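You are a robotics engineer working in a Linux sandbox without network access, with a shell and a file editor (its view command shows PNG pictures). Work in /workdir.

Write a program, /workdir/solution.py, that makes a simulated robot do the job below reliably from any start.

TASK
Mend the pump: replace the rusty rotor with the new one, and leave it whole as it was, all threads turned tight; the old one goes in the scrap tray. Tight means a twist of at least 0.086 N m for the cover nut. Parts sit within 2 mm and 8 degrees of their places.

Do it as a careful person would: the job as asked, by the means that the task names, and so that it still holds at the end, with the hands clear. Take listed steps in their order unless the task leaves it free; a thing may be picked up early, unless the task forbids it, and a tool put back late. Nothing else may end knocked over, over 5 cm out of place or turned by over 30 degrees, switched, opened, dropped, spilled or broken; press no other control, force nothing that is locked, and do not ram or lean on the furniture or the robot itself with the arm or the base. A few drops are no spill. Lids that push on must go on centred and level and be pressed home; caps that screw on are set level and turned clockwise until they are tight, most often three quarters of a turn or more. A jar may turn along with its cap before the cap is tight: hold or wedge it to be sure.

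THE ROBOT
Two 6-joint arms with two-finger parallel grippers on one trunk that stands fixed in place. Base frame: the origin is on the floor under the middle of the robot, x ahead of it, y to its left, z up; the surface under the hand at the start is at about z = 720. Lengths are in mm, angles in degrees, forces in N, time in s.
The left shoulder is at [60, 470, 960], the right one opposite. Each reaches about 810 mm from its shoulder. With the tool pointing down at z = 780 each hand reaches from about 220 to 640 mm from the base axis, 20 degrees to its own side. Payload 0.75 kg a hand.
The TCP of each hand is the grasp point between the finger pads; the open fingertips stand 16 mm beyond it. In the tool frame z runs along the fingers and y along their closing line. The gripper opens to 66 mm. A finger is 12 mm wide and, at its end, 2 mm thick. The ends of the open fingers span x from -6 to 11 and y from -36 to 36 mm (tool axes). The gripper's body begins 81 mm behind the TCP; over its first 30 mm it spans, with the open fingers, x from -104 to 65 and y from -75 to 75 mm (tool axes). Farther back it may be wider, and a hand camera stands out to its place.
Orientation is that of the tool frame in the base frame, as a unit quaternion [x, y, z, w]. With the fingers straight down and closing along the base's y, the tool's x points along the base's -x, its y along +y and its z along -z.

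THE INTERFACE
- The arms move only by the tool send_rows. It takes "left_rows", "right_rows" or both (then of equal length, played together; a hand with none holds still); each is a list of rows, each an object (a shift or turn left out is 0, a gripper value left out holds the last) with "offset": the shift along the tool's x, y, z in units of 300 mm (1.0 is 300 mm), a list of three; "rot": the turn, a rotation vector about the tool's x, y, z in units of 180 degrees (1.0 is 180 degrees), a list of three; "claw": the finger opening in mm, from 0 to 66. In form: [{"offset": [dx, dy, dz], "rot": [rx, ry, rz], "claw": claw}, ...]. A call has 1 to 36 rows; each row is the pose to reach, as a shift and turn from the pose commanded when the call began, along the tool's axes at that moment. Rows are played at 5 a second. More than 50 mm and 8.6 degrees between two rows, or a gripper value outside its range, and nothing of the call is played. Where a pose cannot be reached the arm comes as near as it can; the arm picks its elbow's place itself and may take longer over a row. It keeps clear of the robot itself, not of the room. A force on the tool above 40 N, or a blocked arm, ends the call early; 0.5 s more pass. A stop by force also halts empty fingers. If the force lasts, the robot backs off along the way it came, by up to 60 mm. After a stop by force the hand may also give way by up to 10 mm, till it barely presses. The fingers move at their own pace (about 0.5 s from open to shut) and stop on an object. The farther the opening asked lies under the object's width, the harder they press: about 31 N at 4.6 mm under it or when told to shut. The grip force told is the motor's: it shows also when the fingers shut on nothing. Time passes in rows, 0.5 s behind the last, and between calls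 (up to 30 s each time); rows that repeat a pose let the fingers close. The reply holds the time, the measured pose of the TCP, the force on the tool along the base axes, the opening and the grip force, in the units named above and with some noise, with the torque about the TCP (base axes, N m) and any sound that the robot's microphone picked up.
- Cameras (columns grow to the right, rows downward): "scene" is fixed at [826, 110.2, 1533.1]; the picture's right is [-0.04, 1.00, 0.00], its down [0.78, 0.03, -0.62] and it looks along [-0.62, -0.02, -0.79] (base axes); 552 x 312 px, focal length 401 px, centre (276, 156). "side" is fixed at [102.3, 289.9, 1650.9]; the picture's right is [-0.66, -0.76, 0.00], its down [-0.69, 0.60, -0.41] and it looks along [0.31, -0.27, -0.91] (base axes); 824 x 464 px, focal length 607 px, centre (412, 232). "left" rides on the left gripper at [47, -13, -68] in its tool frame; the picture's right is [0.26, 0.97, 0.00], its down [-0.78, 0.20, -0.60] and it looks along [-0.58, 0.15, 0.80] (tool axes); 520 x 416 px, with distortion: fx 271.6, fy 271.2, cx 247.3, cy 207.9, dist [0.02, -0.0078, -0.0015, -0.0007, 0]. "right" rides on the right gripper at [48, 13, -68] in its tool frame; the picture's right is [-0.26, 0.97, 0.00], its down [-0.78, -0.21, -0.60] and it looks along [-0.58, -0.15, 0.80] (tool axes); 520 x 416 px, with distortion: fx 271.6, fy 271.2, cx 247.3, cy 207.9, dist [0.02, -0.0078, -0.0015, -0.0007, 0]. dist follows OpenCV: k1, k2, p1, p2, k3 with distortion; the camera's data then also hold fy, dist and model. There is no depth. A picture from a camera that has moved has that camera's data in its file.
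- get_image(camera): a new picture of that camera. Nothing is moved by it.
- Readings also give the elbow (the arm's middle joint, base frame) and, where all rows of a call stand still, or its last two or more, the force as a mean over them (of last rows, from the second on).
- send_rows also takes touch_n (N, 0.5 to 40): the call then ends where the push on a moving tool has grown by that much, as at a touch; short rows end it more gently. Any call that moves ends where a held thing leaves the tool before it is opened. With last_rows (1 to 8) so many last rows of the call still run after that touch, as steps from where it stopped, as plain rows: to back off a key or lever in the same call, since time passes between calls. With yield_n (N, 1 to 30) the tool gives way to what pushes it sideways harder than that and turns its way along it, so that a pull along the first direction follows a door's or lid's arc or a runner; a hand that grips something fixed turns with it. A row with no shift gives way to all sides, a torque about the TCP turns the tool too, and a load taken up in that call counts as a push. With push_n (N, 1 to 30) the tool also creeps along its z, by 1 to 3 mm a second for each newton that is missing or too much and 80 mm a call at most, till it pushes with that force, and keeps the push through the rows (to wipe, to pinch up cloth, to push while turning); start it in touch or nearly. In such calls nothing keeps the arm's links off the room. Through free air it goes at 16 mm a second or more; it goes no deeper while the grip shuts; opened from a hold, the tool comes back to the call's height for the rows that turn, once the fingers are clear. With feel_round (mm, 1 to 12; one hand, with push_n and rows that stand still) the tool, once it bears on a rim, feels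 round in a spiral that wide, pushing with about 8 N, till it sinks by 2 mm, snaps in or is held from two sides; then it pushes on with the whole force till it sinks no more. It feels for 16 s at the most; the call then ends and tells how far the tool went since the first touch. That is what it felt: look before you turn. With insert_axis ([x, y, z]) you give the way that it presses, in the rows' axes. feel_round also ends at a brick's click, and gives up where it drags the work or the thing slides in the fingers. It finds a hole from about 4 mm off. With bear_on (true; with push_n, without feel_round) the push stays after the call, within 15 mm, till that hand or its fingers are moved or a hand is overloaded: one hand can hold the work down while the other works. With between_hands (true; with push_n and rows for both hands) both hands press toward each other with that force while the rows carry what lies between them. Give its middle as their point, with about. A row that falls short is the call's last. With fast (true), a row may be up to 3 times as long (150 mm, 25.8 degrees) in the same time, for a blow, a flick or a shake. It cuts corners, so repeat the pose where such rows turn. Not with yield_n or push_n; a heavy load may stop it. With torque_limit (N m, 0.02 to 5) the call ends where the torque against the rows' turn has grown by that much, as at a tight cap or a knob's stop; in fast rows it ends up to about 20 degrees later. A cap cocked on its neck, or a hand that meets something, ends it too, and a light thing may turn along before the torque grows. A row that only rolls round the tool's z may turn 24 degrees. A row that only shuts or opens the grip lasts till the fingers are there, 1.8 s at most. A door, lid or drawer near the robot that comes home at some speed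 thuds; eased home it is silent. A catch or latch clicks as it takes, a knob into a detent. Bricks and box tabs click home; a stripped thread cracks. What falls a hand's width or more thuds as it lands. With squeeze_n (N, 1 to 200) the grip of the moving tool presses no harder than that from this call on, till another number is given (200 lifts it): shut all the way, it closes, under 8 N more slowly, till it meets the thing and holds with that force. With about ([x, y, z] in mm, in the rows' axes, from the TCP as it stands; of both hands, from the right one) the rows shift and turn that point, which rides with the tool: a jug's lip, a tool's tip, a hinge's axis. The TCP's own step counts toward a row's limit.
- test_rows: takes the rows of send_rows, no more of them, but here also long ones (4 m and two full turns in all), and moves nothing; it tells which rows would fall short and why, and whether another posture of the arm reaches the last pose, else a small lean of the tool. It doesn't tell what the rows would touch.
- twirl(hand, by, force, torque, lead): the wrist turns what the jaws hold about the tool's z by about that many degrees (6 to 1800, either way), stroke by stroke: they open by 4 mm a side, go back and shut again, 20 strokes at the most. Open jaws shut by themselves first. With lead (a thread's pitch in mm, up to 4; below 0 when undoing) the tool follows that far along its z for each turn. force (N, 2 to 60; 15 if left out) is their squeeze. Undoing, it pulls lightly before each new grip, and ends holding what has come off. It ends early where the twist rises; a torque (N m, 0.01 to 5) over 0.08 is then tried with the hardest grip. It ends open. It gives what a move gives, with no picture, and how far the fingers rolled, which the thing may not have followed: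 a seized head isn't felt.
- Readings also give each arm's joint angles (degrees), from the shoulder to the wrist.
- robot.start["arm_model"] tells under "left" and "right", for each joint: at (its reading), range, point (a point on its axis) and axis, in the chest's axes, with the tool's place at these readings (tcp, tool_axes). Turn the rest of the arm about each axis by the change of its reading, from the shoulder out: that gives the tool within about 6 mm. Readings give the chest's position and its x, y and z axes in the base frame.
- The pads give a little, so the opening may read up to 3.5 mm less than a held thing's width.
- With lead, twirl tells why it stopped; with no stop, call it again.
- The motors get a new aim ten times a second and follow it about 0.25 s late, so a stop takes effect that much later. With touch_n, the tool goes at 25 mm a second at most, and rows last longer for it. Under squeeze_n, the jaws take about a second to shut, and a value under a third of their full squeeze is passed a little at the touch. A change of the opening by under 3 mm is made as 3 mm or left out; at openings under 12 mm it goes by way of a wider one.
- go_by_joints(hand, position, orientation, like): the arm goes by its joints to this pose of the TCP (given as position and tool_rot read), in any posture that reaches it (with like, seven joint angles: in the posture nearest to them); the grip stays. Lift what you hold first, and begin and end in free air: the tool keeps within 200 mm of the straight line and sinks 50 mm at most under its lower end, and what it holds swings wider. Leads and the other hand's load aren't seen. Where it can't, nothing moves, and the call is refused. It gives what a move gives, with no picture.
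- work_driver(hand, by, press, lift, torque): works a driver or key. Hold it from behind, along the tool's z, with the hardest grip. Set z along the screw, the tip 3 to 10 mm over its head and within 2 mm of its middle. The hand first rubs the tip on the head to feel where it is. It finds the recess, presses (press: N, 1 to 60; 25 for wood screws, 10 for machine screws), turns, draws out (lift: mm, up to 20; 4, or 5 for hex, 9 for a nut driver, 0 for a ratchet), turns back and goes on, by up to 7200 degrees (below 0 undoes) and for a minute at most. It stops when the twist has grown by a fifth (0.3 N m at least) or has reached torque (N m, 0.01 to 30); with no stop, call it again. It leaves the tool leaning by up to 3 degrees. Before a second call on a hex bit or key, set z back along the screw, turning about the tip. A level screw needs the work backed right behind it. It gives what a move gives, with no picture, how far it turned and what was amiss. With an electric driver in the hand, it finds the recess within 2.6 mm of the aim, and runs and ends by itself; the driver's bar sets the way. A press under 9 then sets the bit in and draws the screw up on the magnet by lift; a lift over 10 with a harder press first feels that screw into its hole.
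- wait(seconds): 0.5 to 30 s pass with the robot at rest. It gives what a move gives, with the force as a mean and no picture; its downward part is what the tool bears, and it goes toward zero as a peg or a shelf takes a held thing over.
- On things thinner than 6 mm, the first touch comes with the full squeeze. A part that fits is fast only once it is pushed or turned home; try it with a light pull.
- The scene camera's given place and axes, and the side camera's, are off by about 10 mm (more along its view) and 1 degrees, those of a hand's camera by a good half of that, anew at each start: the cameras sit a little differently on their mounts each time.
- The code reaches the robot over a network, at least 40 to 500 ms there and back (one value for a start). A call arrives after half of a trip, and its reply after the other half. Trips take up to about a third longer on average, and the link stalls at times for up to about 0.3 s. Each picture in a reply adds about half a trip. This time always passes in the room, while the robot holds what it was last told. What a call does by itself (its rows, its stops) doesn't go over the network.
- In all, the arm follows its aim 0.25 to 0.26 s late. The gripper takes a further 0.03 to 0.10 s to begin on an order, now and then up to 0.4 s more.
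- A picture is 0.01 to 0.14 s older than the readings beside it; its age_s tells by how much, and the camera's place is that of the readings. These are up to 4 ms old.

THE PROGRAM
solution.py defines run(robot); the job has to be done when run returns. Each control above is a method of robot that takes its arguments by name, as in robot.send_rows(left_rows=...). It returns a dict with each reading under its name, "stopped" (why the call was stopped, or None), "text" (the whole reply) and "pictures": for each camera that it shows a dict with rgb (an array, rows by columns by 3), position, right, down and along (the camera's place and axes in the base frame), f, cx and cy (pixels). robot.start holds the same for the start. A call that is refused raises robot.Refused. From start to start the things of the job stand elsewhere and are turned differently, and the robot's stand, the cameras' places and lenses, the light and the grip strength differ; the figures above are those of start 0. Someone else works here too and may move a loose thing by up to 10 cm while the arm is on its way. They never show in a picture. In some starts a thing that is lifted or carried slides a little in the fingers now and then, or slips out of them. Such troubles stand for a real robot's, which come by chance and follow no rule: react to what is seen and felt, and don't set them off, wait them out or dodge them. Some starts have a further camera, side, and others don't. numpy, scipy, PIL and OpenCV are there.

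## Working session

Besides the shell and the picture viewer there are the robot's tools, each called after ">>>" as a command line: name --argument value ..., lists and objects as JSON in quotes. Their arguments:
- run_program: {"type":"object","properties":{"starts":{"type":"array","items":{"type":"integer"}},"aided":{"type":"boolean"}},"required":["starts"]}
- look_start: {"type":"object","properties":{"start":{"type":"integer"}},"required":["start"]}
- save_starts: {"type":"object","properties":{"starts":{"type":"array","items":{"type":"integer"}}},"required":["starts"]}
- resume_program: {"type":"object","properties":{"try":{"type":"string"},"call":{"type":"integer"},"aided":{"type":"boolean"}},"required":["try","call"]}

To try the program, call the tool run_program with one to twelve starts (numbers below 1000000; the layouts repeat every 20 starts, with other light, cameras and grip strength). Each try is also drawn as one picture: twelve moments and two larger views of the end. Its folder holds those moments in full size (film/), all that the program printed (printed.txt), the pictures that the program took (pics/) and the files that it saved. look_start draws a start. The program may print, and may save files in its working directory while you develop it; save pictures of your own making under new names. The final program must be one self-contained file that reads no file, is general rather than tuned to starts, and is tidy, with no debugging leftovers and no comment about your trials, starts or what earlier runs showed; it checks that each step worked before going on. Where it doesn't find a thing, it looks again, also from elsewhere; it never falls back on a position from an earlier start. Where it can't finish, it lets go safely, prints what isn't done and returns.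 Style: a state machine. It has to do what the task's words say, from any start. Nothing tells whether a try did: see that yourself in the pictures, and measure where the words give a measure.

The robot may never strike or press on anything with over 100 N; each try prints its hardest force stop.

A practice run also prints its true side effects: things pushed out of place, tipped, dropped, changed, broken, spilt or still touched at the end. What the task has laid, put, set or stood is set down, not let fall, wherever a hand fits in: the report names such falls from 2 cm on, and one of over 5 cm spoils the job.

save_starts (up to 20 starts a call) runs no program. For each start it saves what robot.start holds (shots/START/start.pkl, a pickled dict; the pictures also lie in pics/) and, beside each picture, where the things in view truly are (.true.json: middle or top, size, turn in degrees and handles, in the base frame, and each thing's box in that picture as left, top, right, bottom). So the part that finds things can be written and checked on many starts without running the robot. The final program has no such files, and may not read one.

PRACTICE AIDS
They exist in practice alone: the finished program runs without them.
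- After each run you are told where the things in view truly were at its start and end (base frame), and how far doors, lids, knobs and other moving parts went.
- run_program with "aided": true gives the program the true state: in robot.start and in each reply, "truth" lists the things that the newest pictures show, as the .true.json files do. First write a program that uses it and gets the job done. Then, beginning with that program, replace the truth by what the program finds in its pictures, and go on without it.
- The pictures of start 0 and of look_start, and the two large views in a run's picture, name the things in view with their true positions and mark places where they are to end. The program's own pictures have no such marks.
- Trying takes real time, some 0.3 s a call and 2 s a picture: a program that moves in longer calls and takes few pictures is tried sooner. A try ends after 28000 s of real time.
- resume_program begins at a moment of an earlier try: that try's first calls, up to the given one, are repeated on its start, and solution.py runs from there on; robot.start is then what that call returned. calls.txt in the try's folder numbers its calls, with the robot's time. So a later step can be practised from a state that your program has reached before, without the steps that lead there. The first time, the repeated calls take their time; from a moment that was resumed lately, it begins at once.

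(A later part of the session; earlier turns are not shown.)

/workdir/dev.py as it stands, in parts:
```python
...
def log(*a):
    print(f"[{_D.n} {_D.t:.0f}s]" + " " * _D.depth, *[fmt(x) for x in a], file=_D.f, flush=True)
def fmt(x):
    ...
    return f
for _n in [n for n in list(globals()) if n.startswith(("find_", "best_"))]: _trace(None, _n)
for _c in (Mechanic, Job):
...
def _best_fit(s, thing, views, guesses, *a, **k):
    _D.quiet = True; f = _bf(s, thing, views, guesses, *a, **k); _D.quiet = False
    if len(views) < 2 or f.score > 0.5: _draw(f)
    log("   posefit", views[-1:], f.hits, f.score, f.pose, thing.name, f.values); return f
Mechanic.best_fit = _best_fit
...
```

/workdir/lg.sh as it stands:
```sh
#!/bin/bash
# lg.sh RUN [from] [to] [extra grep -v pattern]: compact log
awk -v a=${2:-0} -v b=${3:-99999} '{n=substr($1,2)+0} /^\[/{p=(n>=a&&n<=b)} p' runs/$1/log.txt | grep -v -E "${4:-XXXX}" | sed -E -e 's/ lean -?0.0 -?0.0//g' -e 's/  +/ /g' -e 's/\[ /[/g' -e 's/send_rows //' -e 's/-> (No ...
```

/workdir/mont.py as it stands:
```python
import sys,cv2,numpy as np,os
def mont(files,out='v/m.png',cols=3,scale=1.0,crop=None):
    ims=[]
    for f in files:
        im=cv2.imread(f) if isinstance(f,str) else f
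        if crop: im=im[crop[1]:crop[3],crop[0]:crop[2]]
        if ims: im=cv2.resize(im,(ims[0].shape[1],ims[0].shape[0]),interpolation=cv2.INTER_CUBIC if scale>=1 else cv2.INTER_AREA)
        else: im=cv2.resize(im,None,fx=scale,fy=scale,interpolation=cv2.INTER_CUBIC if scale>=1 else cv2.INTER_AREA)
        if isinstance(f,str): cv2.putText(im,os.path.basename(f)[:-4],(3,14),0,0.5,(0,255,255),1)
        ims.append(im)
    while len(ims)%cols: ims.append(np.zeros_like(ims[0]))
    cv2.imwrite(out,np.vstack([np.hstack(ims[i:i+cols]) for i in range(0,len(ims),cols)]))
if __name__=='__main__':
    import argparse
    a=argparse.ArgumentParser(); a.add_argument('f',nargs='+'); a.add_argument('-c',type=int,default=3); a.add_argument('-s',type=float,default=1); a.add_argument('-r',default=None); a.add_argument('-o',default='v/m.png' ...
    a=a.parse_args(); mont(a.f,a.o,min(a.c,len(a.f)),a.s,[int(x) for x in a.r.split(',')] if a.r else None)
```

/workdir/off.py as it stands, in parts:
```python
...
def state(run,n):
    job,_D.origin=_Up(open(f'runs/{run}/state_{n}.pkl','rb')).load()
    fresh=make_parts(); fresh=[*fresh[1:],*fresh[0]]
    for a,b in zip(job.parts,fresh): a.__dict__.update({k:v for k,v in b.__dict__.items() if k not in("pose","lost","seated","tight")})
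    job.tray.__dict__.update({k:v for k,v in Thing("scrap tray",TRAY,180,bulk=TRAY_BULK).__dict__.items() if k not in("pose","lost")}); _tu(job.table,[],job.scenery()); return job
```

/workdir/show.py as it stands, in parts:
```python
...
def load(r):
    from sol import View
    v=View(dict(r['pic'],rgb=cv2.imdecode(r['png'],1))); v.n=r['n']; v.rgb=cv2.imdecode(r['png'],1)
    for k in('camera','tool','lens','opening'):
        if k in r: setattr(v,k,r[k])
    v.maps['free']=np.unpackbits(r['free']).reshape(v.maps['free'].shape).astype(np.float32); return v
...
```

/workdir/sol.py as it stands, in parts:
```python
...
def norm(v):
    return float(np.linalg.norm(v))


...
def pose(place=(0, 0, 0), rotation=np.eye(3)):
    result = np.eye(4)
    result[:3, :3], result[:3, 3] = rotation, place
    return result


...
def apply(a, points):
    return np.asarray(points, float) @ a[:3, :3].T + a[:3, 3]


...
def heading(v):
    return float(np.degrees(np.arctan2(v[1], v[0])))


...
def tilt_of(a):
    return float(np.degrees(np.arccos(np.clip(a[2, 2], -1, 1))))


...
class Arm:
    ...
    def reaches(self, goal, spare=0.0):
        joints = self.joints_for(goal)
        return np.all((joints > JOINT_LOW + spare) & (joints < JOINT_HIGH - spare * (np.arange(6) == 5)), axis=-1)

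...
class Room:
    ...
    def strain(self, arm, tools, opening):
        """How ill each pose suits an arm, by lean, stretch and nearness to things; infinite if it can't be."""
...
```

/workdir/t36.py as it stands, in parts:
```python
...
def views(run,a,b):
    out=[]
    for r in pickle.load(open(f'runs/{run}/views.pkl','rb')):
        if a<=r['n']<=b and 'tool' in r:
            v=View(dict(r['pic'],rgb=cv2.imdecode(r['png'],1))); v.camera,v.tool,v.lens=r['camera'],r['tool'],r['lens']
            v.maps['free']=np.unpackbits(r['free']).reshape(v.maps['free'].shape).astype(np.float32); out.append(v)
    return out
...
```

```bash
cd /workdir && ./lg.sh 025_start81 197 234 "correct|\. (left|right)| fit \[|sight " | cut -c1-250; grep TRUTH runs/025_start81/log.txt | cut -c1-200 | tail -8; python mont.py runs/025_start81/map_0165.png runs/025_start81/map_0197.png runs/025_start81/map_0253.png -c 3 -s 2
```

```text
[197 434s] look_round left [96.06 53.6 165. ] -> [view191 view193 view195 view197]
[197 434s] best_views [view191 view193 view195 view197] array(24, 3) -> [view195 view191 view197]
[197 434s] best_views [view191 view193 view195 view197] array(88, 3) -> [view191 view197 view193 view195]
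[197 434s] best_views [view191 view193 view195 view197] array(89, 3) -> [view195 view197 view193 view191]
[197 434s] best_views [view191 view193 view195 view197] array(21, 3) -> [view197 view191 view195 view193]
[197 434s] best_views [view191 view193 view195 view197] array(21, 3) -> [view197 view195 view191 view193]
[197 434s] best_views [view191 view193 view195 view197] array(152, 3) -> [view197 view195 view191 view193]
[197 434s] best_views [view191 view193 view195 view197] array(152, 3) -> [view197 view195 view191 view193]
[197 434s] best_views [view191 view193 view195 view197] array(152, 3) -> [view197 view195 view191 view193]
[197 434s] best_views [view191 view193 view195 view197] array(152, 3) -> [view197 view195 view191 view193]
[197 434s] best_views [view191 view193 view195 view197] array(152, 3) -> [view197 view191 view195 view193]
[197 434s] best_views [view191 view193 view195 view197] array(152, 3) -> [view197 view195 view191 view193]
[197 434s] best_views [view191 view193 view195 view197] array(152, 3) -> [view197 view191 view195 view193]
[197 434s] best_views [view191 view193 view195 view197] array(152, 3) -> [view197 view195 view191 view193]
[197 434s] best_views [view191 view193 view195 view197] array(88, 3) -> [view191 view197 view193 view195]
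[197 434s] best_views [view191 view193 view195 view197] array(89, 3) -> [view195 view197 view193 view191]
[197 434s] best_views [view191 view193 view195 view197] array(21, 3) -> [view197 view191 view195 view193]
[197 434s] best_views [view191 view193 view195 view197] array(21, 3) -> [view197 view195 view191 view193]
[197 434s] best_views [view191 view193 view195 view197] array(152, 3) -> [view197 view195 view191 view193]
[197 434s] best_views [view191 view193 view195 view197] array(152, 3) -> [view197 view195 view191 view193]
[197 434s] best_views [view191 view193 view195 view197] array(152, 3) -> [view197 view195 view191 view193]
[197 434s] best_views [view191 view193 view195 view197] array(152, 3) -> [view197 view195 view191 view193]
[197 434s] best_views [view191 view193 view195 view197] array(152, 3) -> [view197 view195 view191 view193]
[197 434s] best_views [view191 view193 view195 view197] array(152, 3) -> [view197 view195 view191 view193]
[197 434s] best_views [view191 view193 view195 view197] array(152, 3) -> [view197 view195 view191 view193]
[197 434s] best_views [view191 view193 view195 view197] array(152, 3) -> [view197 view195 view191 view193]
[197 434s] best_views [view191 view193 view195 view197] array(152, 3) -> [view197 view195 view193 view191]
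[197 434s] best_views [view191 view193 view195 view197] array(152, 3) -> [view197 view195 view191 view193]
[197 434s] best_views [view191 view193 view195 view197] array(152, 3) -> [view197 view195 view191 view193]
[197 434s] best_views [view191 view193 view195 view197] array(152, 3) -> [view197 view195 view191 view193]
[197 434s] best_views [view191 view193 view195 view197] array(152, 3) -> [view197 view195 view191 view193]
[197 434s] best_views [view191 view193 view195 view197] array(152, 3) -> [view197 view195 view191 view193]
[197 434s] best_views [view191 view193 view195 view197] array(152, 3) -> [view197 view195 view191 view193]
[197 434s] best_views [view191 view193 view195 view197] array(152, 3) -> [view197 view195 view191 view193]
[197 434s] best_views [view191 view193 view195 view197] array(152, 3) -> [view197 view195 view191 view193]
[197 434s] best_views [view191 view193 view195 view197] array(152, 3) -> [view197 view195 view191 view193]
[197 434s] best_views [view191 view193 view195 view197] array(152, 3) -> [view197 view195 view191 view193]
[197 434s] best_views [view191 view193 view195 view197] array(152, 3) -> [view197 view195 view191 view193]
[197 434s] best_views [view191 view193 view195 view197] array(152, 3) -> [view197 view195 view191 view193]
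[197 434s] best_views [view191 view193 view195 view197] array(152, 3) -> [view197 view195 view191 view193]
[197 434s] best_views [view191 view193 view195 view197] array(152, 3) -> [view197 view195 view191 view193]
[197 434s] best_views [view191 view193 view195 view197] array(152, 3) -> [view197 view195 view191 view193]
[197 434s] best_views [view191 view193 view195 view197] array(152, 3) -> [view197 view195 view191 view193]
[197 434s] best_views [view191 view193 view195 view197] array(152, 3) -> [view197 view195 view191 view193]
[197 434s] best_views [view191 view193 view195 view197] array(152, 3) -> [view197 view195 view191 view193]
[197 434s] best_views [view191 view193 view195 view197] array(152, 3) -> [view197 view191 view195 view193]
[197 434s] best_views [view191 view193 view195 view197] array(152, 3) -> [view197 view195 view191 view193]
[197 434s] best_views [view191 view193 view195 view197] array(152, 3) -> [view197 view191 view195 view193]
[197 434s] best_views [view191 view193 view195 view197] array(88, 3) -> [view191 view197 view193 view195]
[197 434s] best_views [view191 view193 view195 view197] array(89, 3) -> [view195 view197 view193 view191]
[197 434s] best_views [view191 view193 view195 view197] array(21, 3) -> [view197 view191 view195 view193]
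[197 434s] best_views [view191 view193 view195 view197] array(21, 3) -> [view197 view195 view191 view193]
[197 434s] best_views [view191 view193 view195 view197] array(152, 3) -> [view197 view195 view191 view193]
[197 434s] best_views [view191 view193 view195 view197] array(152, 3) -> [view197 view195 view191 view193]
[197 434s] best_views [view191 view193 view195 view197] array(152, 3) -> [view197 view195 view191 view193]
[197 434s] best_views [view191 view193 view195 view197] array(152, 3) -> [view197 view195 view191 view193]
[197 434s] best_views [view191 view193 view195 view197] array(152, 3) -> [view197 view195 view191 view193]
[197 434s] best_views [view191 view193 view195 view197] array(152, 3) -> [view197 view195 view191 view193]
[197 434s] best_views [view191 view193 view195 view197] array(152, 3) -> [view197 view195 view191 view193]
[197 434s] best_views [view191 view193 view195 view197] array(152, 3) -> [view197 view195 view191 view193]
[197 434s] best_views [view191 view193 view195 view197] array(152, 3) -> [view197 view195 view191 view193]
[197 434s] best_views [view191 view193 view195 view197] array(152, 3) -> [view197 view195 view191 view193]
[197 434s] best_views [view191 view193 view195 view197] array(152, 3) -> [view197 view195 view191 view193]
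[197 434s] best_views [view191 view193 view195 view197] array(152, 3) -> [view197 view195 view191 view193]
[197 434s] best_views [view191 view193 view195 view197] array(152, 3) -> [view197 view195 view191 view193]
[197 434s] best_views [view191 view193 view195 view197] array(152, 3) -> [view197 view195 view191 view193]
[197 434s] best_views [view191 view193 view195 view197] array(152, 3) -> [view197 view195 view193 view191]
[197 434s] best_views [view191 view193 view195 view197] array(152, 3) -> [view197 view195 view191 view193]
[197 434s] best_views [view191 view193 view195 view197] array(152, 3) -> [view197 view195 view191 view193]
[197 434s] best_views [view191 view193 view195 view197] array(152, 3) -> [view197 view195 view193 view191]
[197 434s] best_views [view191 view193 view195 view197] array(152, 3) -> [view197 view195 view193 view191]
[197 434s] best_views [view191 view193 view195 view197] array(152, 3) -> [view197 view195 view191 view193]
[197 434s] best_views [view191 view193 view195 view197] array(152, 3) -> [view197 view195 view191 view193]
[197 434s] best_views [view191 view193 view195 view197] array(152, 3) -> [view197 view195 view191 view193]
[197 434s] best_views [view191 view193 view195 view197] array(152, 3) -> [view197 view195 view191 view193]
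[197 434s] best_views [view191 view193 view195 view197] array(152, 3) -> [view197 view195 view191 view193]
[197 434s] best_views [view191 view193 view195 view197] array(152, 3) -> [view197 view195 view191 view193]
[197 434s] best_views [view191 view193 view195 view197] array(152, 3) -> [view197 view195 view191 view193]
[197 434s] best_views [view191 view193 view195 view197] array(152, 3) -> [view197 view195 view191 view193]
[197 434s] best_views [view191 view193 view195 view197] array(152, 3) -> [view197 view195 view191 view193]
[197 434s] best_views [view191 view193 view195 view197] array(152, 3) -> [view197 view191 view195 view193]
[197 434s] best_views [view191 view193 view195 view197] array(152, 3) -> [view197 view195 view191 view193]
[197 434s] best_views [view191 view193 view195 view197] array(88, 3) -> [view191 view197 view193 view195]
[197 434s] best_views [view191 view193 view195 view197] array(89, 3) -> [view195 view197 view193 view191]
[197 434s] best_views [view191 view193 view195 view197] array(21, 3) -> [view197 view191 view195 view193]
[197 434s] best_views [view191 view193 view195 view197] array(21, 3) -> [view197 view195 view191 view193]
[197 434s] best_views [view191 view193 view195 view197] array(152, 3) -> [view197 view195 view191 view193]
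[197 434s] best_views [view191 view193 view195 view197] array(152, 3) -> [view197 view195 view191 view193]
[197 434s] best_views [view191 view193 view195 view197] array(152, 3) -> [view197 view195 view191 view193]
[197 434s] best_views [view191 view193 view195 view197] array(152, 3) -> [view197 view195 view191 view193]
[197 434s] best_views [view191 view193 view195 view197] array(152, 3) -> [view197 view195 view191 view193]
[197 434s] best_views [view191 view193 view195 view197] array(152, 3) -> [view197 view191 view195 view193]
[197 434s] best_views [view191 view193 view195 view197] array(152, 3) -> [view197 view195 view191 view193]
[197 434s] best_views [view191 view193 view195 view197] array(152, 3) -> [view197 view191 view195 view193]
[197 434s] posefit [view197] 216 0.98 <105.5 58.9 11.0 yaw -18 v> nut [0.09 0.08 -0.04 -0. 0. -0.04]
[197 434s] posefit [view197] 220 1.00 <105.5 58.9 9.3 yaw -18 lean 0.1 -0.9 v> nut [-0.03 0.02 -1.65 0.88 0.1 0.17]
[197 434s] posefit [view197] 112 0.18 <-0.3 48.3 62.0 yaw 33> nut [-0.34 0.17 0.01 0. 0. 2.66]
[197 434s] posefit [view197] 123 0.20 <-2.9 50.8 59.1 yaw 30 lean 8.4 -11.5> nut [-2.59 2.53 -2.93 11.37 8.79 -2.82]
[197 434s] posefit [view197] 98 0.16 <-0.1 48.3 62.0 yaw -1> nut [-0.14 0.24 0.01 0. 0. -1.46]
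[197 434s] posefit [view197] 108 0.18 <-0.1 49.8 63.9 yaw -5 lean -1.0 -6.7> nut [-0.01 1.42 1.84 6.71 -0.83 -3.54]
[197 434s] posefit [view197] 280 0.33 <105.3 58.8 -0.0 yaw 36> nut [-0.07 -0.01 -0.01 0. 0. -1.4 ]
[197 434s] posefit [view197] 331 0.38 <105.8 58.8 4.5 yaw 37 lean -4.1 -6.0> nut [0.41 -0.02 4.48 6.01 -4.12 0.71]
[197 434s] posefit [view197] 257 0.30 <105.4 58.5 0.0 yaw -10> nut [0.09 0.34 0. -0. -0. 0.51]
[197 434s] posefit [view197] 299 0.35 <105.9 59.0 4.9 yaw -10 lean -2.6 -7.1> nut [0.47 0.51 4.94 7.07 -2.52 -0.57]
[197 434s] posefit [view197] 268 0.31 <105.6 58.6 -0.0 yaw 44> nut [-0.08 0.15 -0. -0. -0. 2.48]
[197 434s] posefit [view197] 312 0.37 <106.0 58.6 4.2 yaw 44 lean -2.3 -4.4> nut [0.42 -0.05 4.19 4.41 -2.3 0.97]
[197 434s] posefit [view197] 259 0.30 <105.5 58.5 0.0 yaw -11> nut [0.11 0.31 0. -0. -0. 1.23]
[197 434s] posefit [view197] 299 0.35 <105.9 59.0 4.9 yaw -11 lean -2.5 -6.9> nut [0.42 0.47 4.9 6.92 -2.48 -0.47]
[197 434s] posefit [view197] 89 0.10 <121.6 48.5 -0.0 yaw 26> nut [0.31 1.03 -0. -0. -0. -1.49]
[197 434s] posefit [view197] 91 0.11 <121.7 49.1 -2.6 yaw 29 lean -6.9 1.6> nut [0.11 0.62 -2.59 -1.75 -6.84 3.04]
[197 434s] posefit [view197] 145 0.17 <120.4 63.8 -0.0 yaw 39> nut [-0.1 -0.43 -0. -0. -0. -0.72]
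[197 434s] posefit [view197] 165 0.19 <116.9 62.6 0.7 yaw 38 lean -0.1 3.6> nut [-3.54 -1.25 0.69 -3.59 -0.14 -1.23]
[197 434s] posefit [view197] 94 0.11 <121.5 48.7 -0.0 yaw 18> nut [-0.01 1.01 -0. -0. -0. 5.48]
[197 434s] posefit [view197] 91 0.10 <122.9 48.6 -2.4 yaw 13 lean -8.1 3.6> nut [1.36 -0.13 -2.35 -3.18 -8.22 -5.51]
[197 434s] posefit [view197] 127 0.15 <120.5 62.9 -0.0 yaw -21> nut [-0.24 -0.1 -0. 0. -0. 0.59]
[197 434s] posefit [view197] 153 0.18 <117.1 62.4 0.8 yaw -23 lean 0.0 3.3> nut [-3.41 -0.56 0.76 -3.29 -0.06 -2.89]
[197 434s] posefit [view197] 253 0.36 <110.1 60.1 8.6 yaw 125 lean 71.0 14.5 v> nut [-0.62 -0.58 0. 0. -0. 1.34]
[197 434s] posefit [view197] 271 0.38 <110.6 60.5 12.2 yaw 127 lean 69.0 17.4 v> nut [0.5 0.37 3.59 0.61 0.74 3.02]
[197 434s] posefit [view197] 179 0.27 <105.5 52.1 8.6 yaw 25 lean 4.7 -77.1 v> nut [0.04 0.83 0. 0.01 0. -1.71]
[197 434s] posefit [view197] 226 0.30 <105.8 53.3 10.1 yaw 14 lean 6.8 -81.9 v> nut [0.33 1.14 1.52 7.58 0.64 2.05]
[197 434s] posefit [view197] 239 0.36 <105.3 63.8 8.6 yaw -156 lean -3.8 77.4 v> nut [0.19 -1.1 0.02 0. -0. -3.78]
[197 434s] posefit [view197] 284 0.37 <105.5 63.4 7.7 yaw -169 lean -1.2 83.8 v> nut [0.2 -0.47 -0.9 -5.84 -1.95 -2.91]
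[197 434s] posefit [view197] 192 0.27 <111.0 62.0 8.6 yaw 140 lean 57.8 29.4 v> nut [-0.09 -0.24 0. -0. 0. 1.06]
[197 434s] posefit [view197] 248 0.34 <110.3 61.7 12.5 yaw 144 lean 56.7 29.9 v> nut [-0.67 -0.28 3.84 2.58 0.11 1.28]
[197 434s] posefit [view197] 261 0.39 <101.6 56.5 8.6 yaw -41 lean -58.4 -28.7 v> nut [0.39 -0.14 0. -0. 0.01 1.07]
[197 434s] posefit [view197] 276 0.48 <101.9 56.6 10.3 yaw -27 lean -52.3 -28.3 v> nut [0.29 0.06 1.72 -3.91 10.21 0.93]
[197 434s] posefit [view197] 216 0.30 <111.1 61.0 8.6 yaw 133 lean 63.7 23.0 v> nut [-0.29 -0.12 0.01 -0. 0.01 2.18]
[197 434s] posefit [view197] 262 0.37 <110.6 61.2 12.8 yaw 138 lean 61.9 24.4 v> nut [-0.52 0.14 4.18 2.07 -0.3 1.92]
[197 434s] posefit [view197] 219 0.30 <110.5 61.6 8.6 yaw 140 lean 57.6 29.6 v> nut [0.01 -0.64 0.01 -0. 0. -1.21]
[197 434s] posefit [view197] 252 0.37 <110.2 61.6 11.9 yaw 143 lean 56.9 30.0 v> nut [-0.35 -0. 3.31 1.79 0.25 0.78]
[197 434s] posefit [view197] 191 0.28 <101.1 54.5 8.6 yaw -32 lean -50.0 -37.5 v> nut [-0.25 1.64 0.02 -0. -0.01 -1.21]
[197 434s] posefit [view197] 253 0.40 <101.9 55.8 10.3 yaw -28 lean -48.8 -36.6 v> nut [0.77 1.33 1.68 -0.93 4.87 -0.71]
[197 434s] posefit [view197] 161 0.24 <105.5 51.7 8.6 yaw 6 lean -13.2 -72.0 v> nut [-0.58 0.35 -0.01 -0. -0. 3.02]
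[197 434s] posefit [view197] 216 0.29 <104.6 53.1 6.3 yaw -11 lean -14.0 -75.9 v> nut [-0.82 1.43 -2.26 9.44 -6.58 0.01]
[197 434s] posefit [view197] 216 0.32 <101.2 62.5 8.6 yaw -117 lean -41.8 45.7 v> nut [0.98 -0.54 0.01 -0. -0. 1.63]
[197 434s] posefit [view197] 269 0.45 <102.3 62.0 10.7 yaw -109 lean -40.7 42.2 v> nut [1.13 -0.53 2.12 8.93 2.94 0.03]
[197 434s] posefit [view197] 255 0.33 <110.8 54.2 8.6 yaw 150 lean 59.7 -30.1 v> nut [-0.06 -0.24 0.01 0. -0. -3.16]
[197 434s] posefit [view197] 263 0.34 <110.7 54.1 9.7 yaw -160 lean 58.7 -30.9 v> nut [-0.1 -0.12 1.09 3.99 -4.13 -0.56]
[197 434s] posefit [view197] 255 0.33 <108.5 65.4 8.6 yaw -128 lean 37.7 52.2 v> nut [0.22 -0.33 0.01 0. -0.01 -0.36]
[197 434s] posefit [view197] 261 0.35 <108.2 65.5 8.7 yaw 173 lean 31.9 57.5 v> nut [-0.36 0.13 0.16 -4.46 -10.77 4.8 ]
[197 434s] posefit [view197] 253 0.33 <110.8 54.0 8.6 yaw 150 lean 60.2 -29.6 v> nut [0.15 0.6 0. 0. -0.01 0.98]
[197 434s] posefit [view197] 266 0.34 <110.8 54.2 9.7 yaw -154 lean 60.1 -29.5 v> nut [0.01 0.18 1.09 5.03 -4.79 0.5 ]
[197 434s] posefit [view197] 255 0.36 <106.8 51.7 8.6 yaw 82 lean -8.3 -81.2 v> nut [-0.4 0.15 -0.01 -0. 0. -3.01]
[197 434s] posefit [view197] 264 0.33 <106.2 51.8 6.8 yaw 5 lean -9.4 -80.4 v> nut [-0.6 0.08 -1.78 2.28 6.42 -1.43]
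[197 434s] posefit [view197] 248 0.33 <98.4 60.8 8.6 yaw 1 lean -86.8 -1.1 v> nut [0.13 0.14 -0. -0. 0. -0.6 ]
[197 434s] posefit [view197] 250 0.34 <98.5 60.2 8.5 yaw 62 lean -85.4 -0.4 v> nut [0.08 -0.6 -0.11 -8.55 1.46 -0.15]
[197 434s] posefit [view197] 245 0.33 <107.1 51.7 8.6 yaw 85 lean -4.5 -84.6 v> nut [-1.27 0.03 -0. -0. 0. -10.76]
[197 434s] posefit [view197] 264 0.33 <106.5 51.9 6.7 yaw 4 lean -6.3 -83.5 v> nut [-0.63 0.22 -1.88 2.3 7.32 -2.13]
[197 434s] posefit [view197] 252 0.35 <106.7 51.8 8.6 yaw 81 lean -8.7 -80.8 v> nut [-0.38 0.05 -0.01 -0. 0. -2.48]
[197 434s] posefit [view197] 274 0.35 <106.1 51.8 6.9 yaw 5 lean -9.8 -80.0 v> nut [-0.58 0.04 -1.61 2.38 5.77 -1.42]
[197 434s] posefit [view197] 238 0.32 <100.7 53.5 8.6 yaw 31 lean -59.1 -30.8 v> nut [0.43 0.25 -0. 0. 0. 3.01]
[197 434s] posefit [view197] 254 0.33 <100.9 53.6 7.8 yaw -44 lean -53.2 -36.7 v> nut [0.21 0.08 -0.76 8.62 3.94 5.55]
[197 434s] posefit [view197] 266 0.34 <112.1 61.4 8.6 yaw -143 lean 52.7 37.2 v> nut [0.27 -0.68 -0.01 0.01 -0. -6.01]
[197 434s] posefit [view197] 257 0.33 <111.9 61.3 8.5 yaw -80 lean 58.0 31.6 v> nut [-0.22 -0.11 -0.09 10.57 5.1 -4.72]
[197 434s] posefit [view197] 266 0.34 <112.2 61.1 8.6 yaw -145 lean 54.6 35.2 v> nut [0.18 -0.66 -0.01 0.01 -0. -5.25]
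[197 434s] posefit [view197] 257 0.33 <112.0 61.1 8.2 yaw -84 lean 58.9 30.7 v> nut [-0.19 -0.03 -0.41 9.33 4.07 -3.82]
[197 434s] posefit [view197] 215 0.98 <105.5 58.9 11.0 yaw 29 v> nut [0.04 -0.04 -0.04 -0. -0. -0.27]
[197 434s] posefit [view197] 220 1.00 <105.5 58.9 9.4 yaw 29 lean -0.2 -0.6 v> nut [-0.04 0.03 -1.64 0.64 -0.25 0.01]
[197 434s] posefit [view197] 217 0.99 <105.5 58.9 11.0 yaw -1 v> nut [0.03 -0.03 -0.04 -0. -0. -0.48]
[197 434s] posefit [view197] 220 1.00 <105.5 58.9 9.4 yaw -2 lean -0.3 -0.6 v> nut [-0.03 0.02 -1.65 0.6 -0.26 -0.57]
[197 434s] posefit [view197] 216 0.98 <105.5 58.9 11.0 yaw 27 v> nut [0.05 -0.14 -0.04 -0. -0. -0.26]
[197 434s] posefit [view197] 220 1.00 <105.5 58.9 9.3 yaw 27 lean -0.3 -0.9 v> nut [-0.03 0.01 -1.66 0.94 -0.28 -0.08]
[197 434s] posefit [view197] 216 0.98 <105.5 58.9 11.0 yaw 3 v> nut [0.1 -0.03 -0.04 0. 0. -0.05]
[197 434s] posefit [view197] 220 1.00 <105.5 58.9 9.4 yaw 2 lean -0.0 -1.0 v> nut [-0.03 0.02 -1.63 0.97 -0.04 -0.38]
[197 434s] posefit [view197] 4 0.02 <123.0 51.6 11.1 yaw -4 v> nut [1.32 -1.6 0. -0. -0. 0.61]
[197 434s] posefit [view197] 4 0.02 <123.0 51.5 11.1 yaw -4 lean -0.0 0.2 v> nut [0.03 -0.12 0. -0.24 -0.05 -0.09]
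[197 434s] posefit [view197] 4 0.02 <124.0 54.8 11.1 yaw -0 v> nut [1.51 -0.71 0. -0. -0. 0.22]
[197 434s] posefit [view197] 4 0.02 <124.1 54.8 11.1 yaw -1 lean -0.1 0.2 v> nut [0.11 0. 0.03 -0.25 -0.12 -0.15]
[197 434s] posefit [view197] 1 0.00 <119.1 69.4 11.1 yaw 38 v> nut [-0.97 1.25 0. 0. 0. -0.42]
[197 434s] posefit [view197] 21 0.10 <114.7 67.1 9.8 yaw 38 lean -0.2 -0.1 v> nut [-4.43 -2.26 -1.22 0.14 -0.19 0.02]
[197 434s] posefit [view197] 1 0.00 <121.8 63.9 11.1 yaw 12 v> nut [-0.15 0.7 0. 0. 0. -0.19]
[197 434s] posefit [view197] 22 0.10 <116.7 63.9 9.7 yaw 11 lean -0.2 -0.2 v> nut [-5.08 -0. -1.35 0.22 -0.25 -0.57]
[197 434s] find nut [view191 view193 view195 view197] 25 -> True
[197 434s] seek nut [view183 view185 view187 view189] -> [view191 view193 view195 view197]
[197 434s] note_seated nut -> None
[197 434s] check -> turn_over
[197 434s] === STATE turn_over
[197 434s] route Room [right left] nut [[<-4.9 -123.0 8.9 yaw -21 lean 20.0 0.0> 5.52] [<-58.9 -123.0 8.9 yaw -21 lean 20.0 0.0> 5.58] [<40.1 -123.0 8.9 yaw -21 lean 20.0 0.0> 5.59] [<-85.9 3.0 8.9 ya
[197 434s] arrange nut [[<-4.9 -123.0 8.9 yaw -21 lean 20.0 0.0> 5.52] [<-58.9 -123.0 8.9 yaw -21 lean 20.0 0.0> 5.58] [<40.1 -123.0 8.9 yaw -21 lean 20.0 0.0> 5.59] [<-85.9 3.0 8.9 yaw -21 lean 20.0 
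[198 453s] . left [415.4, 70.3, 885.2] F [2.3, -2.7, 0.8] T [0.14, 0.07, -0.03] w 65.60 0.00
[198 453s] roll left 161.99 at <98.1 53.8 162.9 yaw -21 lean -0.1 -0.1 v> press -0.43
[199 459s] . left [430.0, 98.5, 786.8] F [0.1, 0.3, 1.2] T [-0.04, 0.02, -0.08] w 65.60 0.00
[199 459s] move left <100.8 67.5 63.5 yaw 119 lean -17.9 34.3 v> 20 None at <102.1 66.4 64.8 yaw 118 lean -17.8 34.5 v> press -0.02
[200 460s] . left [428.3, 99.6, 774.8] F [-0.8, 0.7, 1.2] T [-0.06, 0.02, -0.05] w 24.10 0.10
[200 460s] move left <100.8 67.5 52.3 yaw 119 lean -17.9 34.3 v> 20 24.20 at <100.8 66.9 53.3 yaw 119 lean -17.9 34.2 v> press 0.13
[200 460s] travel left <100.8 67.5 52.3 yaw 119 lean -17.9 34.3 v> 24.20 -> None
[201 460s] posefit [view201] 55 0.92 <105.4 59.4 11.0 yaw -2 v> nut [-0.07 0.5 -0. 0. 0. -0.31]
[201 460s] sight_loose nut view201 [12 8 5 3 2 2] -> True
[202 463s] . left [428.4, 99.6, 754.8] F [-2.8, 2.2, 3.9] T [0.13, -0.05, 0.07] w 24.10 0.00
[202 463s] move left <100.8 68.0 32.3 yaw 118 lean -17.8 34.5 v> 3 at <101.9 68.0 33.4 yaw 118 lean -18.2 34.3 v> press 0.12
[203 463s] posefit [view203] 55 0.92 <105.2 60.0 11.0 yaw -2 v> nut [-0.22 0.61 -0.01 0. -0. -0.05]
[203 463s] sight_loose nut view203 [6 4 2 2] -> True
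[204 466s] . left [427.9, 100.0, 739.5] F [-3.3, 2.6, 3.6] T [0.13, -0.01, -0.02] w 24.10 0.00
[204 466s] move left <100.6 68.6 17.8 yaw 118 lean -17.7 34.5 v> 3 at <101.6 68.1 18.5 yaw 118 lean -18.2 34.4 v> press 0.03
[205 466s] posefit [view205] 53 0.88 <105.2 60.2 11.0 yaw -2 v> nut [-0.04 0.17 -0.01 0. -0. -0.59]
[205 466s] reach_for left nut <4.9 8.5 -6.8 yaw -120 lean -18.7 -33.8> -> None
[206 468s] . left [427.4, 99.7, 739.4] F [-0.4, -0.3, 1.2] T [0.12, -0.01, 0.09] w 24.10 0.10
[207 469s] . left [427.6, 100.5, 738.7] F [-0.1, 0.2, 4.0] T [0.22, -0.04, 0.04] w 24.10 0.00
[207 469s] settle left <100.6 68.8 17.8 yaw 118 lean -17.4 34.7 v> 0.80 1.40 at <100.9 68.8 17.6 yaw 117 lean -17.5 34.7 v> press -0.07
[208 470s] . left [428.5, 100.9, 738.9] F [0.9, -1.3, 1.9] T [0.02, -0.03, -0.05] w 16.00 33.50
[208 470s] grip left nut <4.9 8.5 -6.8 yaw -120 lean -18.7 -33.8> -> None
[209 473s] . left [430.2, 100.0, 761.2] F [3.1, -3.1, -4.6] T [-0.02, 0.02, -0.01] w 16.00 33.10
[209 473s] move left <101.9 69.1 37.8 yaw 117 lean -17.7 34.7 v> 3 at <103.4 68.6 39.6 yaw 118 lean -17.9 34.7 v> press -2.18
[210 473s] TRUTH cover nut [108. 59. 27.] y-23.0 t180
[210 473s] posefit [view210] 29 0.48 <108.1 59.8 32.3 yaw -2 lean 0.0 -0.3 v> nut [0.02 0.04 0.71 0. -0.41 0.01]
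[210 473s] sight_held left -> view210
[210 473s] take left nut <4.9 8.5 -6.8 yaw -120 lean -18.7 -33.8> -> None
[210 473s] easiest left [[<-4.9 -123.0 8.9 yaw -21 lean 20.0 0.0> 5.52] [<-58.9 -123.0 8.9 yaw -21 lean 20.0 0.0> 5.58] [<40.1 -123.0 8.9 yaw -21 lean 20.0 0.0> 5.59] [<-85.9 3.0 8.9 yaw -21 lean 20.0
[211 475s] . left [432.4, 98.0, 792.9] F [3.8, -3.4, -4.9] T [-0.09, 0.05, -0.05] w 16.00 33.10
[211 475s] move left <103.4 68.6 69.2 yaw 118 lean -17.9 34.7 v> 12 None at <105.2 67.4 70.2 yaw 117 lean -18.0 34.9 v> press -2.44
[212 478s] . left [431.9, 99.0, 793.5] F [3.7, -2.2, -4.3] T [-0.02, 0.02, 0.0] w 16.00 32.80
[212 478s] roll left -94.30 at <104.7 68.4 70.8 yaw 25 lean -18.1 34.7 v> press -2.21
[213 482s] . left [417.8, -36.6, 797.5] F [-5.6, 6.1, 1.9] T [-0.07, -0.02, 0.08] w 16.00 33.00
[213 482s] move left <90.4 -58.0 69.2 yaw -71 lean 13.1 39.9 v> 12 None at <89.7 -56.7 68.6 yaw -72 lean 13.1 39.8 v> press 0.24
[214 483s] . left [418.5, -37.5, 778.2] F [-5.0, 5.4, 2.0] T [0.05, 0.05, -0.09] w 16.00 32.80
[214 483s] move left <90.4 -58.0 50.2 yaw -71 lean 13.1 39.9 v> 12 None at <90.1 -57.7 49.4 yaw -72 lean 13.4 39.5 v> press -0.20
[214 483s] travel left <90.4 -58.0 50.2 yaw -71 lean 13.1 39.9 v> -> None
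[215 485s] . left [418.5, -37.2, 773.6] F [-5.6, 4.9, 2.3] T [0.04, 0.01, -0.14] w 16.00 32.90
[216 486s] . left [421.4, -38.9, 770.9] F [-1.7, 2.6, 1.1] T [0.02, 0.03, -0.14] w 16.00 32.80
[217 488s] . left [420.6, -39.6, 770.6] F [1.4, -0.9, 1.0] T [0.04, -0.05, 0.09] w 16.00 32.90
[218 489s] . left [417.1, -35.6, 764.2] F [-0.4, 0.5, 1.2] T [-0.01, -0.06, 0.1] w 16.00 33.30
[219 490s] . left [418.8, -37.1, 763.2] F [-6.5, 6.6, 1.7] T [-0.02, 0.03, -0.02] w 16.00 33.00
[220 492s] . left [421.4, -38.6, 761.6] F [0.6, -1.1, 0.4] T [0.03, 0.09, -0.09] w 16.00 32.80
[221 493s] . left [419.6, -38.1, 759.5] F [1.4, -0.9, 1.9] T [0.05, -0.03, -0.03] w 16.00 33.00
[222 494s] . left [418.2, -36.8, 754.6] F [-0.8, 1.9, 1.4] T [0.03, -0.02, -0.03] w 16.00 32.80
[223 496s] . left [418.4, -36.8, 752.3] F [-4.8, 5.7, 2.7] T [0.05, 0.11, -0.13] w 16.00 33.50
[224 497s] . left [419.4, -38.0, 749.9] F [-5.2, 4.7, 2.6] T [0.04, 0.02, -0.11] w 16.00 33.60
[225 499s] . left [422.1, -39.5, 749.7] F [0.0, 1.3, 1.7] T [0.02, 0.07, -0.09] w 16.00 33.00
[226 500s] . left [420.5, -38.0, 748.3] F [-1.7, 1.1, 4.2] T [-0.01, -0.15, 0.05] w 16.00 32.70
[227 501s] . left [420.6, -38.0, 748.3] F [-2.6, 3.2, 5.0] T [-0.03, 0.05, -0.01] w 16.00 32.80
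[228 503s] . left [420.7, -38.3, 748.2] F [0.3, 1.3, 6.6] T [0.05, -0.16, 0.05] w 16.00 33.50
[229 504s] . left [420.1, -37.9, 748.2] F [-2.1, 2.8, 8.7] T [-0.07, -0.07, 0.09] w 16.00 33.10
[229 504s] lower left <90.4 -58.0 15.2 yaw -71 lean 13.1 39.9 v> across=3 at <91.1 -58.2 19.7 yaw -71 lean 13.2 39.7 v> press 0.98
[230 505s] . left [420.1, -37.8, 748.5] F [-0.3, 0.6, 0.9] T [-0.01, -0.04, 0.07] w 16.00 33.60
[230 505s] relax left at <91.1 -58.0 20.1 yaw -71 lean 13.3 39.6 v> press -1.26
[231 506s] . left [419.4, -38.2, 749.9] F [1.4, -1.6, -0.1] T [-0.03, 0.11, -0.03] w 23.80 0.00
[232 509s] . left [423.4, -28.2, 768.5] F [6.8, -5.8, -4.5] T [-0.03, -0.02, 0.15] w 24.00 0.00
[232 509s] move left <94.0 -48.7 40.6 yaw -71 lean 13.4 39.5 v> 3 at <94.6 -48.5 40.0 yaw -71 lean 13.2 39.8 v> press -2.65
[233 512s] . left [423.4, -27.8, 807.4] F [4.8, -4.3, -3.1] T [-0.07, -0.08, 0.09] w 24.00 0.10
[233 512s] move left <94.6 -48.5 80.0 yaw -71 lean 13.2 39.8 v> 5 at <95.5 -48.0 78.4 yaw -71 lean 13.0 39.6 v> press -2.69
[233 512s] turn_over -> check
[233 512s] === STATE check
[234 513s] . left [423.1, -27.5, 811.1] F [5.5, -4.9, -3.4] T [-0.04, -0.04, 0.05] w 24.00 0.00
[234 513s] move left <95.5 -48.0 83.1 yaw -71 lean 13.0 39.6 v> 20 None at <95.3 -47.6 82.0 yaw -71 lean 13.1 39.5 v> press -2.72
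[95 185s]        TRUTH cover nut [ 0. 48. 72.] y29.0 t0
[105 202s]        TRUTH cover nut [ 0. 48. 73.] y-31.0 t0
[113 218s]        TRUTH cover nut [ 0. 48. 74.] y-92.0 t0
[123 235s]        TRUTH cover nut [ 0. 48. 75.] y-152.0 t0
[133 251s]       TRUTH cover nut [ 1. 47. 88.] y148.0 t2
[143 271s]      TRUTH cover nut [105.  85.   5.] y-19.0 t180
[210 473s]       TRUTH cover nut [108.  59.  27.] y-23.0 t180
[236 518s]      TRUTH cover nut [ 89. -68.   8.] y180.0 t93
```

View /workdir/v/m.png

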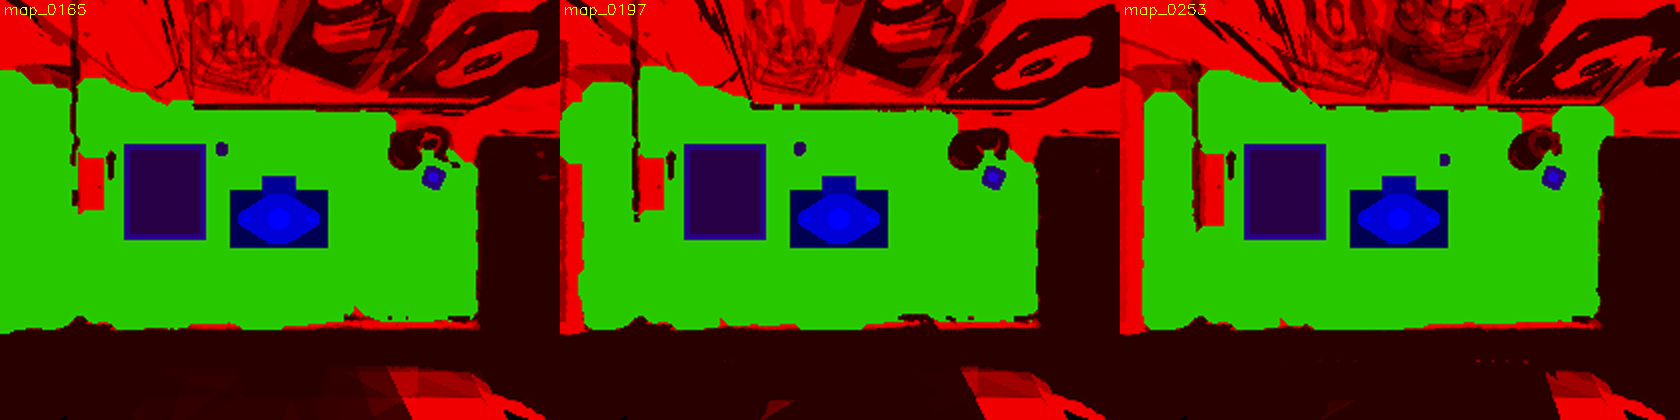

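```bash
cd /workdir && python - <<'E'
import re
s=open('dev.py').read()
s=s.replace('n.startswith(("find_", "best_"))','n.startswith("find_")')
s=s.replace('''    log("   posefit", views[-1:], f.hits, f.score, f.pose, thing.name, f.values); return f''','''    if len(views) < 2 or f.score > 0.5 or len(a) < 2: log("   posefit", views[-1:], f.hits, f.score, f.pose, thing.name, f.values)
    return f''')
open('dev.py','w').write(s)
E
cat off.py lg.sh; cat > t44.py <<'E'
exec(open('off.py').read())
job=state('025_start81',253); p=job.nuts[0]; print(fmt(p.pose), tilt_of(p.pose), apply(p.pose,p.corners)[:,2].min())
room=job.room(p)
for arm in job.arms:
    c=room.strain(arm,p.pose@p.rim_hold.grasps,p.rim_hold.opening); print(arm.name,np.isfinite(c).sum(), arm.reaches(p.pose@p.rim_hold.grasps,6).sum())
    for g in p.rim_hold.grasps[np.isfinite(c)][:40:3]: print('  ',fmt(p.pose@g))
print(round(heading(p.pose[2, :2] * [-1, 1]), -1))
E
python t44.py
```

```text
"""offline access to checkpoints: from off import *; job=state(RUN,N)"""
import io,os
exec(open('solution.py').read())
class _R:
    start={}; Refused=RuntimeError
_D.f=open('/tmp/off.log','w'); _D.robot=_Proxy(_R())
def state(run,n):
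    job,_D.origin=_Up(open(f'runs/{run}/state_{n}.pkl','rb')).load()
    fresh=make_parts(); fresh=[*fresh[1:],*fresh[0]]
    for a,b in zip(job.parts,fresh): a.__dict__.update({k:v for k,v in b.__dict__.items() if k not in("pose","lost","seated","tight")})
    job.tray.__dict__.update({k:v for k,v in Thing("scrap tray",TRAY,180,bulk=TRAY_BULK).__dict__.items() if k not in("pose","lost")}); _tu(job.table,[],job.scenery()); return job
#!/bin/bash
# lg.sh RUN [from] [to] [extra grep -v pattern]: compact log
awk -v a=${2:-0} -v b=${3:-99999} '{n=substr($1,2)+0} /^\[/{p=(n>=a&&n<=b)} p' runs/$1/log.txt | grep -v -E "${4:-XXXX}" | sed -E -e 's/ lean -?0.0 -?0.0//g' -e 's/  +/ /g' -e 's/\[ /[/g' -e 's/send_rows //' -e 's/-> (None|True) //' -e 's/ Job//' | cut -c1-${W:-200}
<88.3 -62.8 5.2 yaw -176 lean -0.9 87.3 v> 92.52999377279099 -3.3479649716345667
right 0 115
left 0 161
40.0
```

```bash
cd /workdir; python - <<'E'
import pickle,numpy as np
m=pickle.load(open('runs/025_start80/moves.pkl','rb'))
for x in m:
    F=np.array(x['F'])
    if np.linalg.norm(F[:2])>17 or np.abs(x['T']).max()>0.6: print(x['n'],x['arm'],x['F'],x['T'],x['held'])
E
grep -E "look_round|travel" runs/025_start80/log.txt | sed -E 's/  +/ /g' | cut -c1-150 | grep -E "look_round"
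```

```text
[23 47s] look_round Job right [-30 -150 200] -> [view17 view19 view21 view23]
[45 94s] look_round Job left [-30 150 200] -> [view39 view41 view43 view45]
[53 124s] look_round Job left [0 0 170] -> [view47 view49 view51 view53]
[153 328s] look_round Job left [0 0 170] -> [view147 view149 view151 view153]
[161 354s] look_round Job left [-55.39 95.04 165. ] -> [view155 view157 view159 view161]
[273 587s] look_round Job left [0 0 170] -> [view267 view269 view271 view273]
[316 668s] look_round Job left [0 0 170] -> [view310 view312 view314 view316]
[351 732s] look_round Job left [0 0 170] -> [view345 view347 view349 view351]
[359 762s] look_round Job left [ 88.41 56.34 165. ] -> [view353 view355 view357 view359]
[367 803s] look_round Job left [ 96.85 56.86 165. ] -> [view361 view363 view365 view367]
[404 883s] look_round Job left [0 0 170] -> [view398 view400 view402 view404]
[434 946s] look_round Job right [0 0 170] -> [view428 view430 view432 view434]
[442 974s] look_round Job right [ 80.5 -74.97 165. ] -> [view436 view438 view440 view442]
[485 1056s] look_round Job right [0 0 170] -> [view479 view481 view483 view485]
[534 1150s] look_round Job left [0 0 170] -> [view528 view530 view532 view534]
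[651 1424s] look_round Job left [0 0 170] -> [view645 view647 view649 view651]
[786 1722s] look_round Job left [0 0 170] -> [view780 view782 view784 view786]
```

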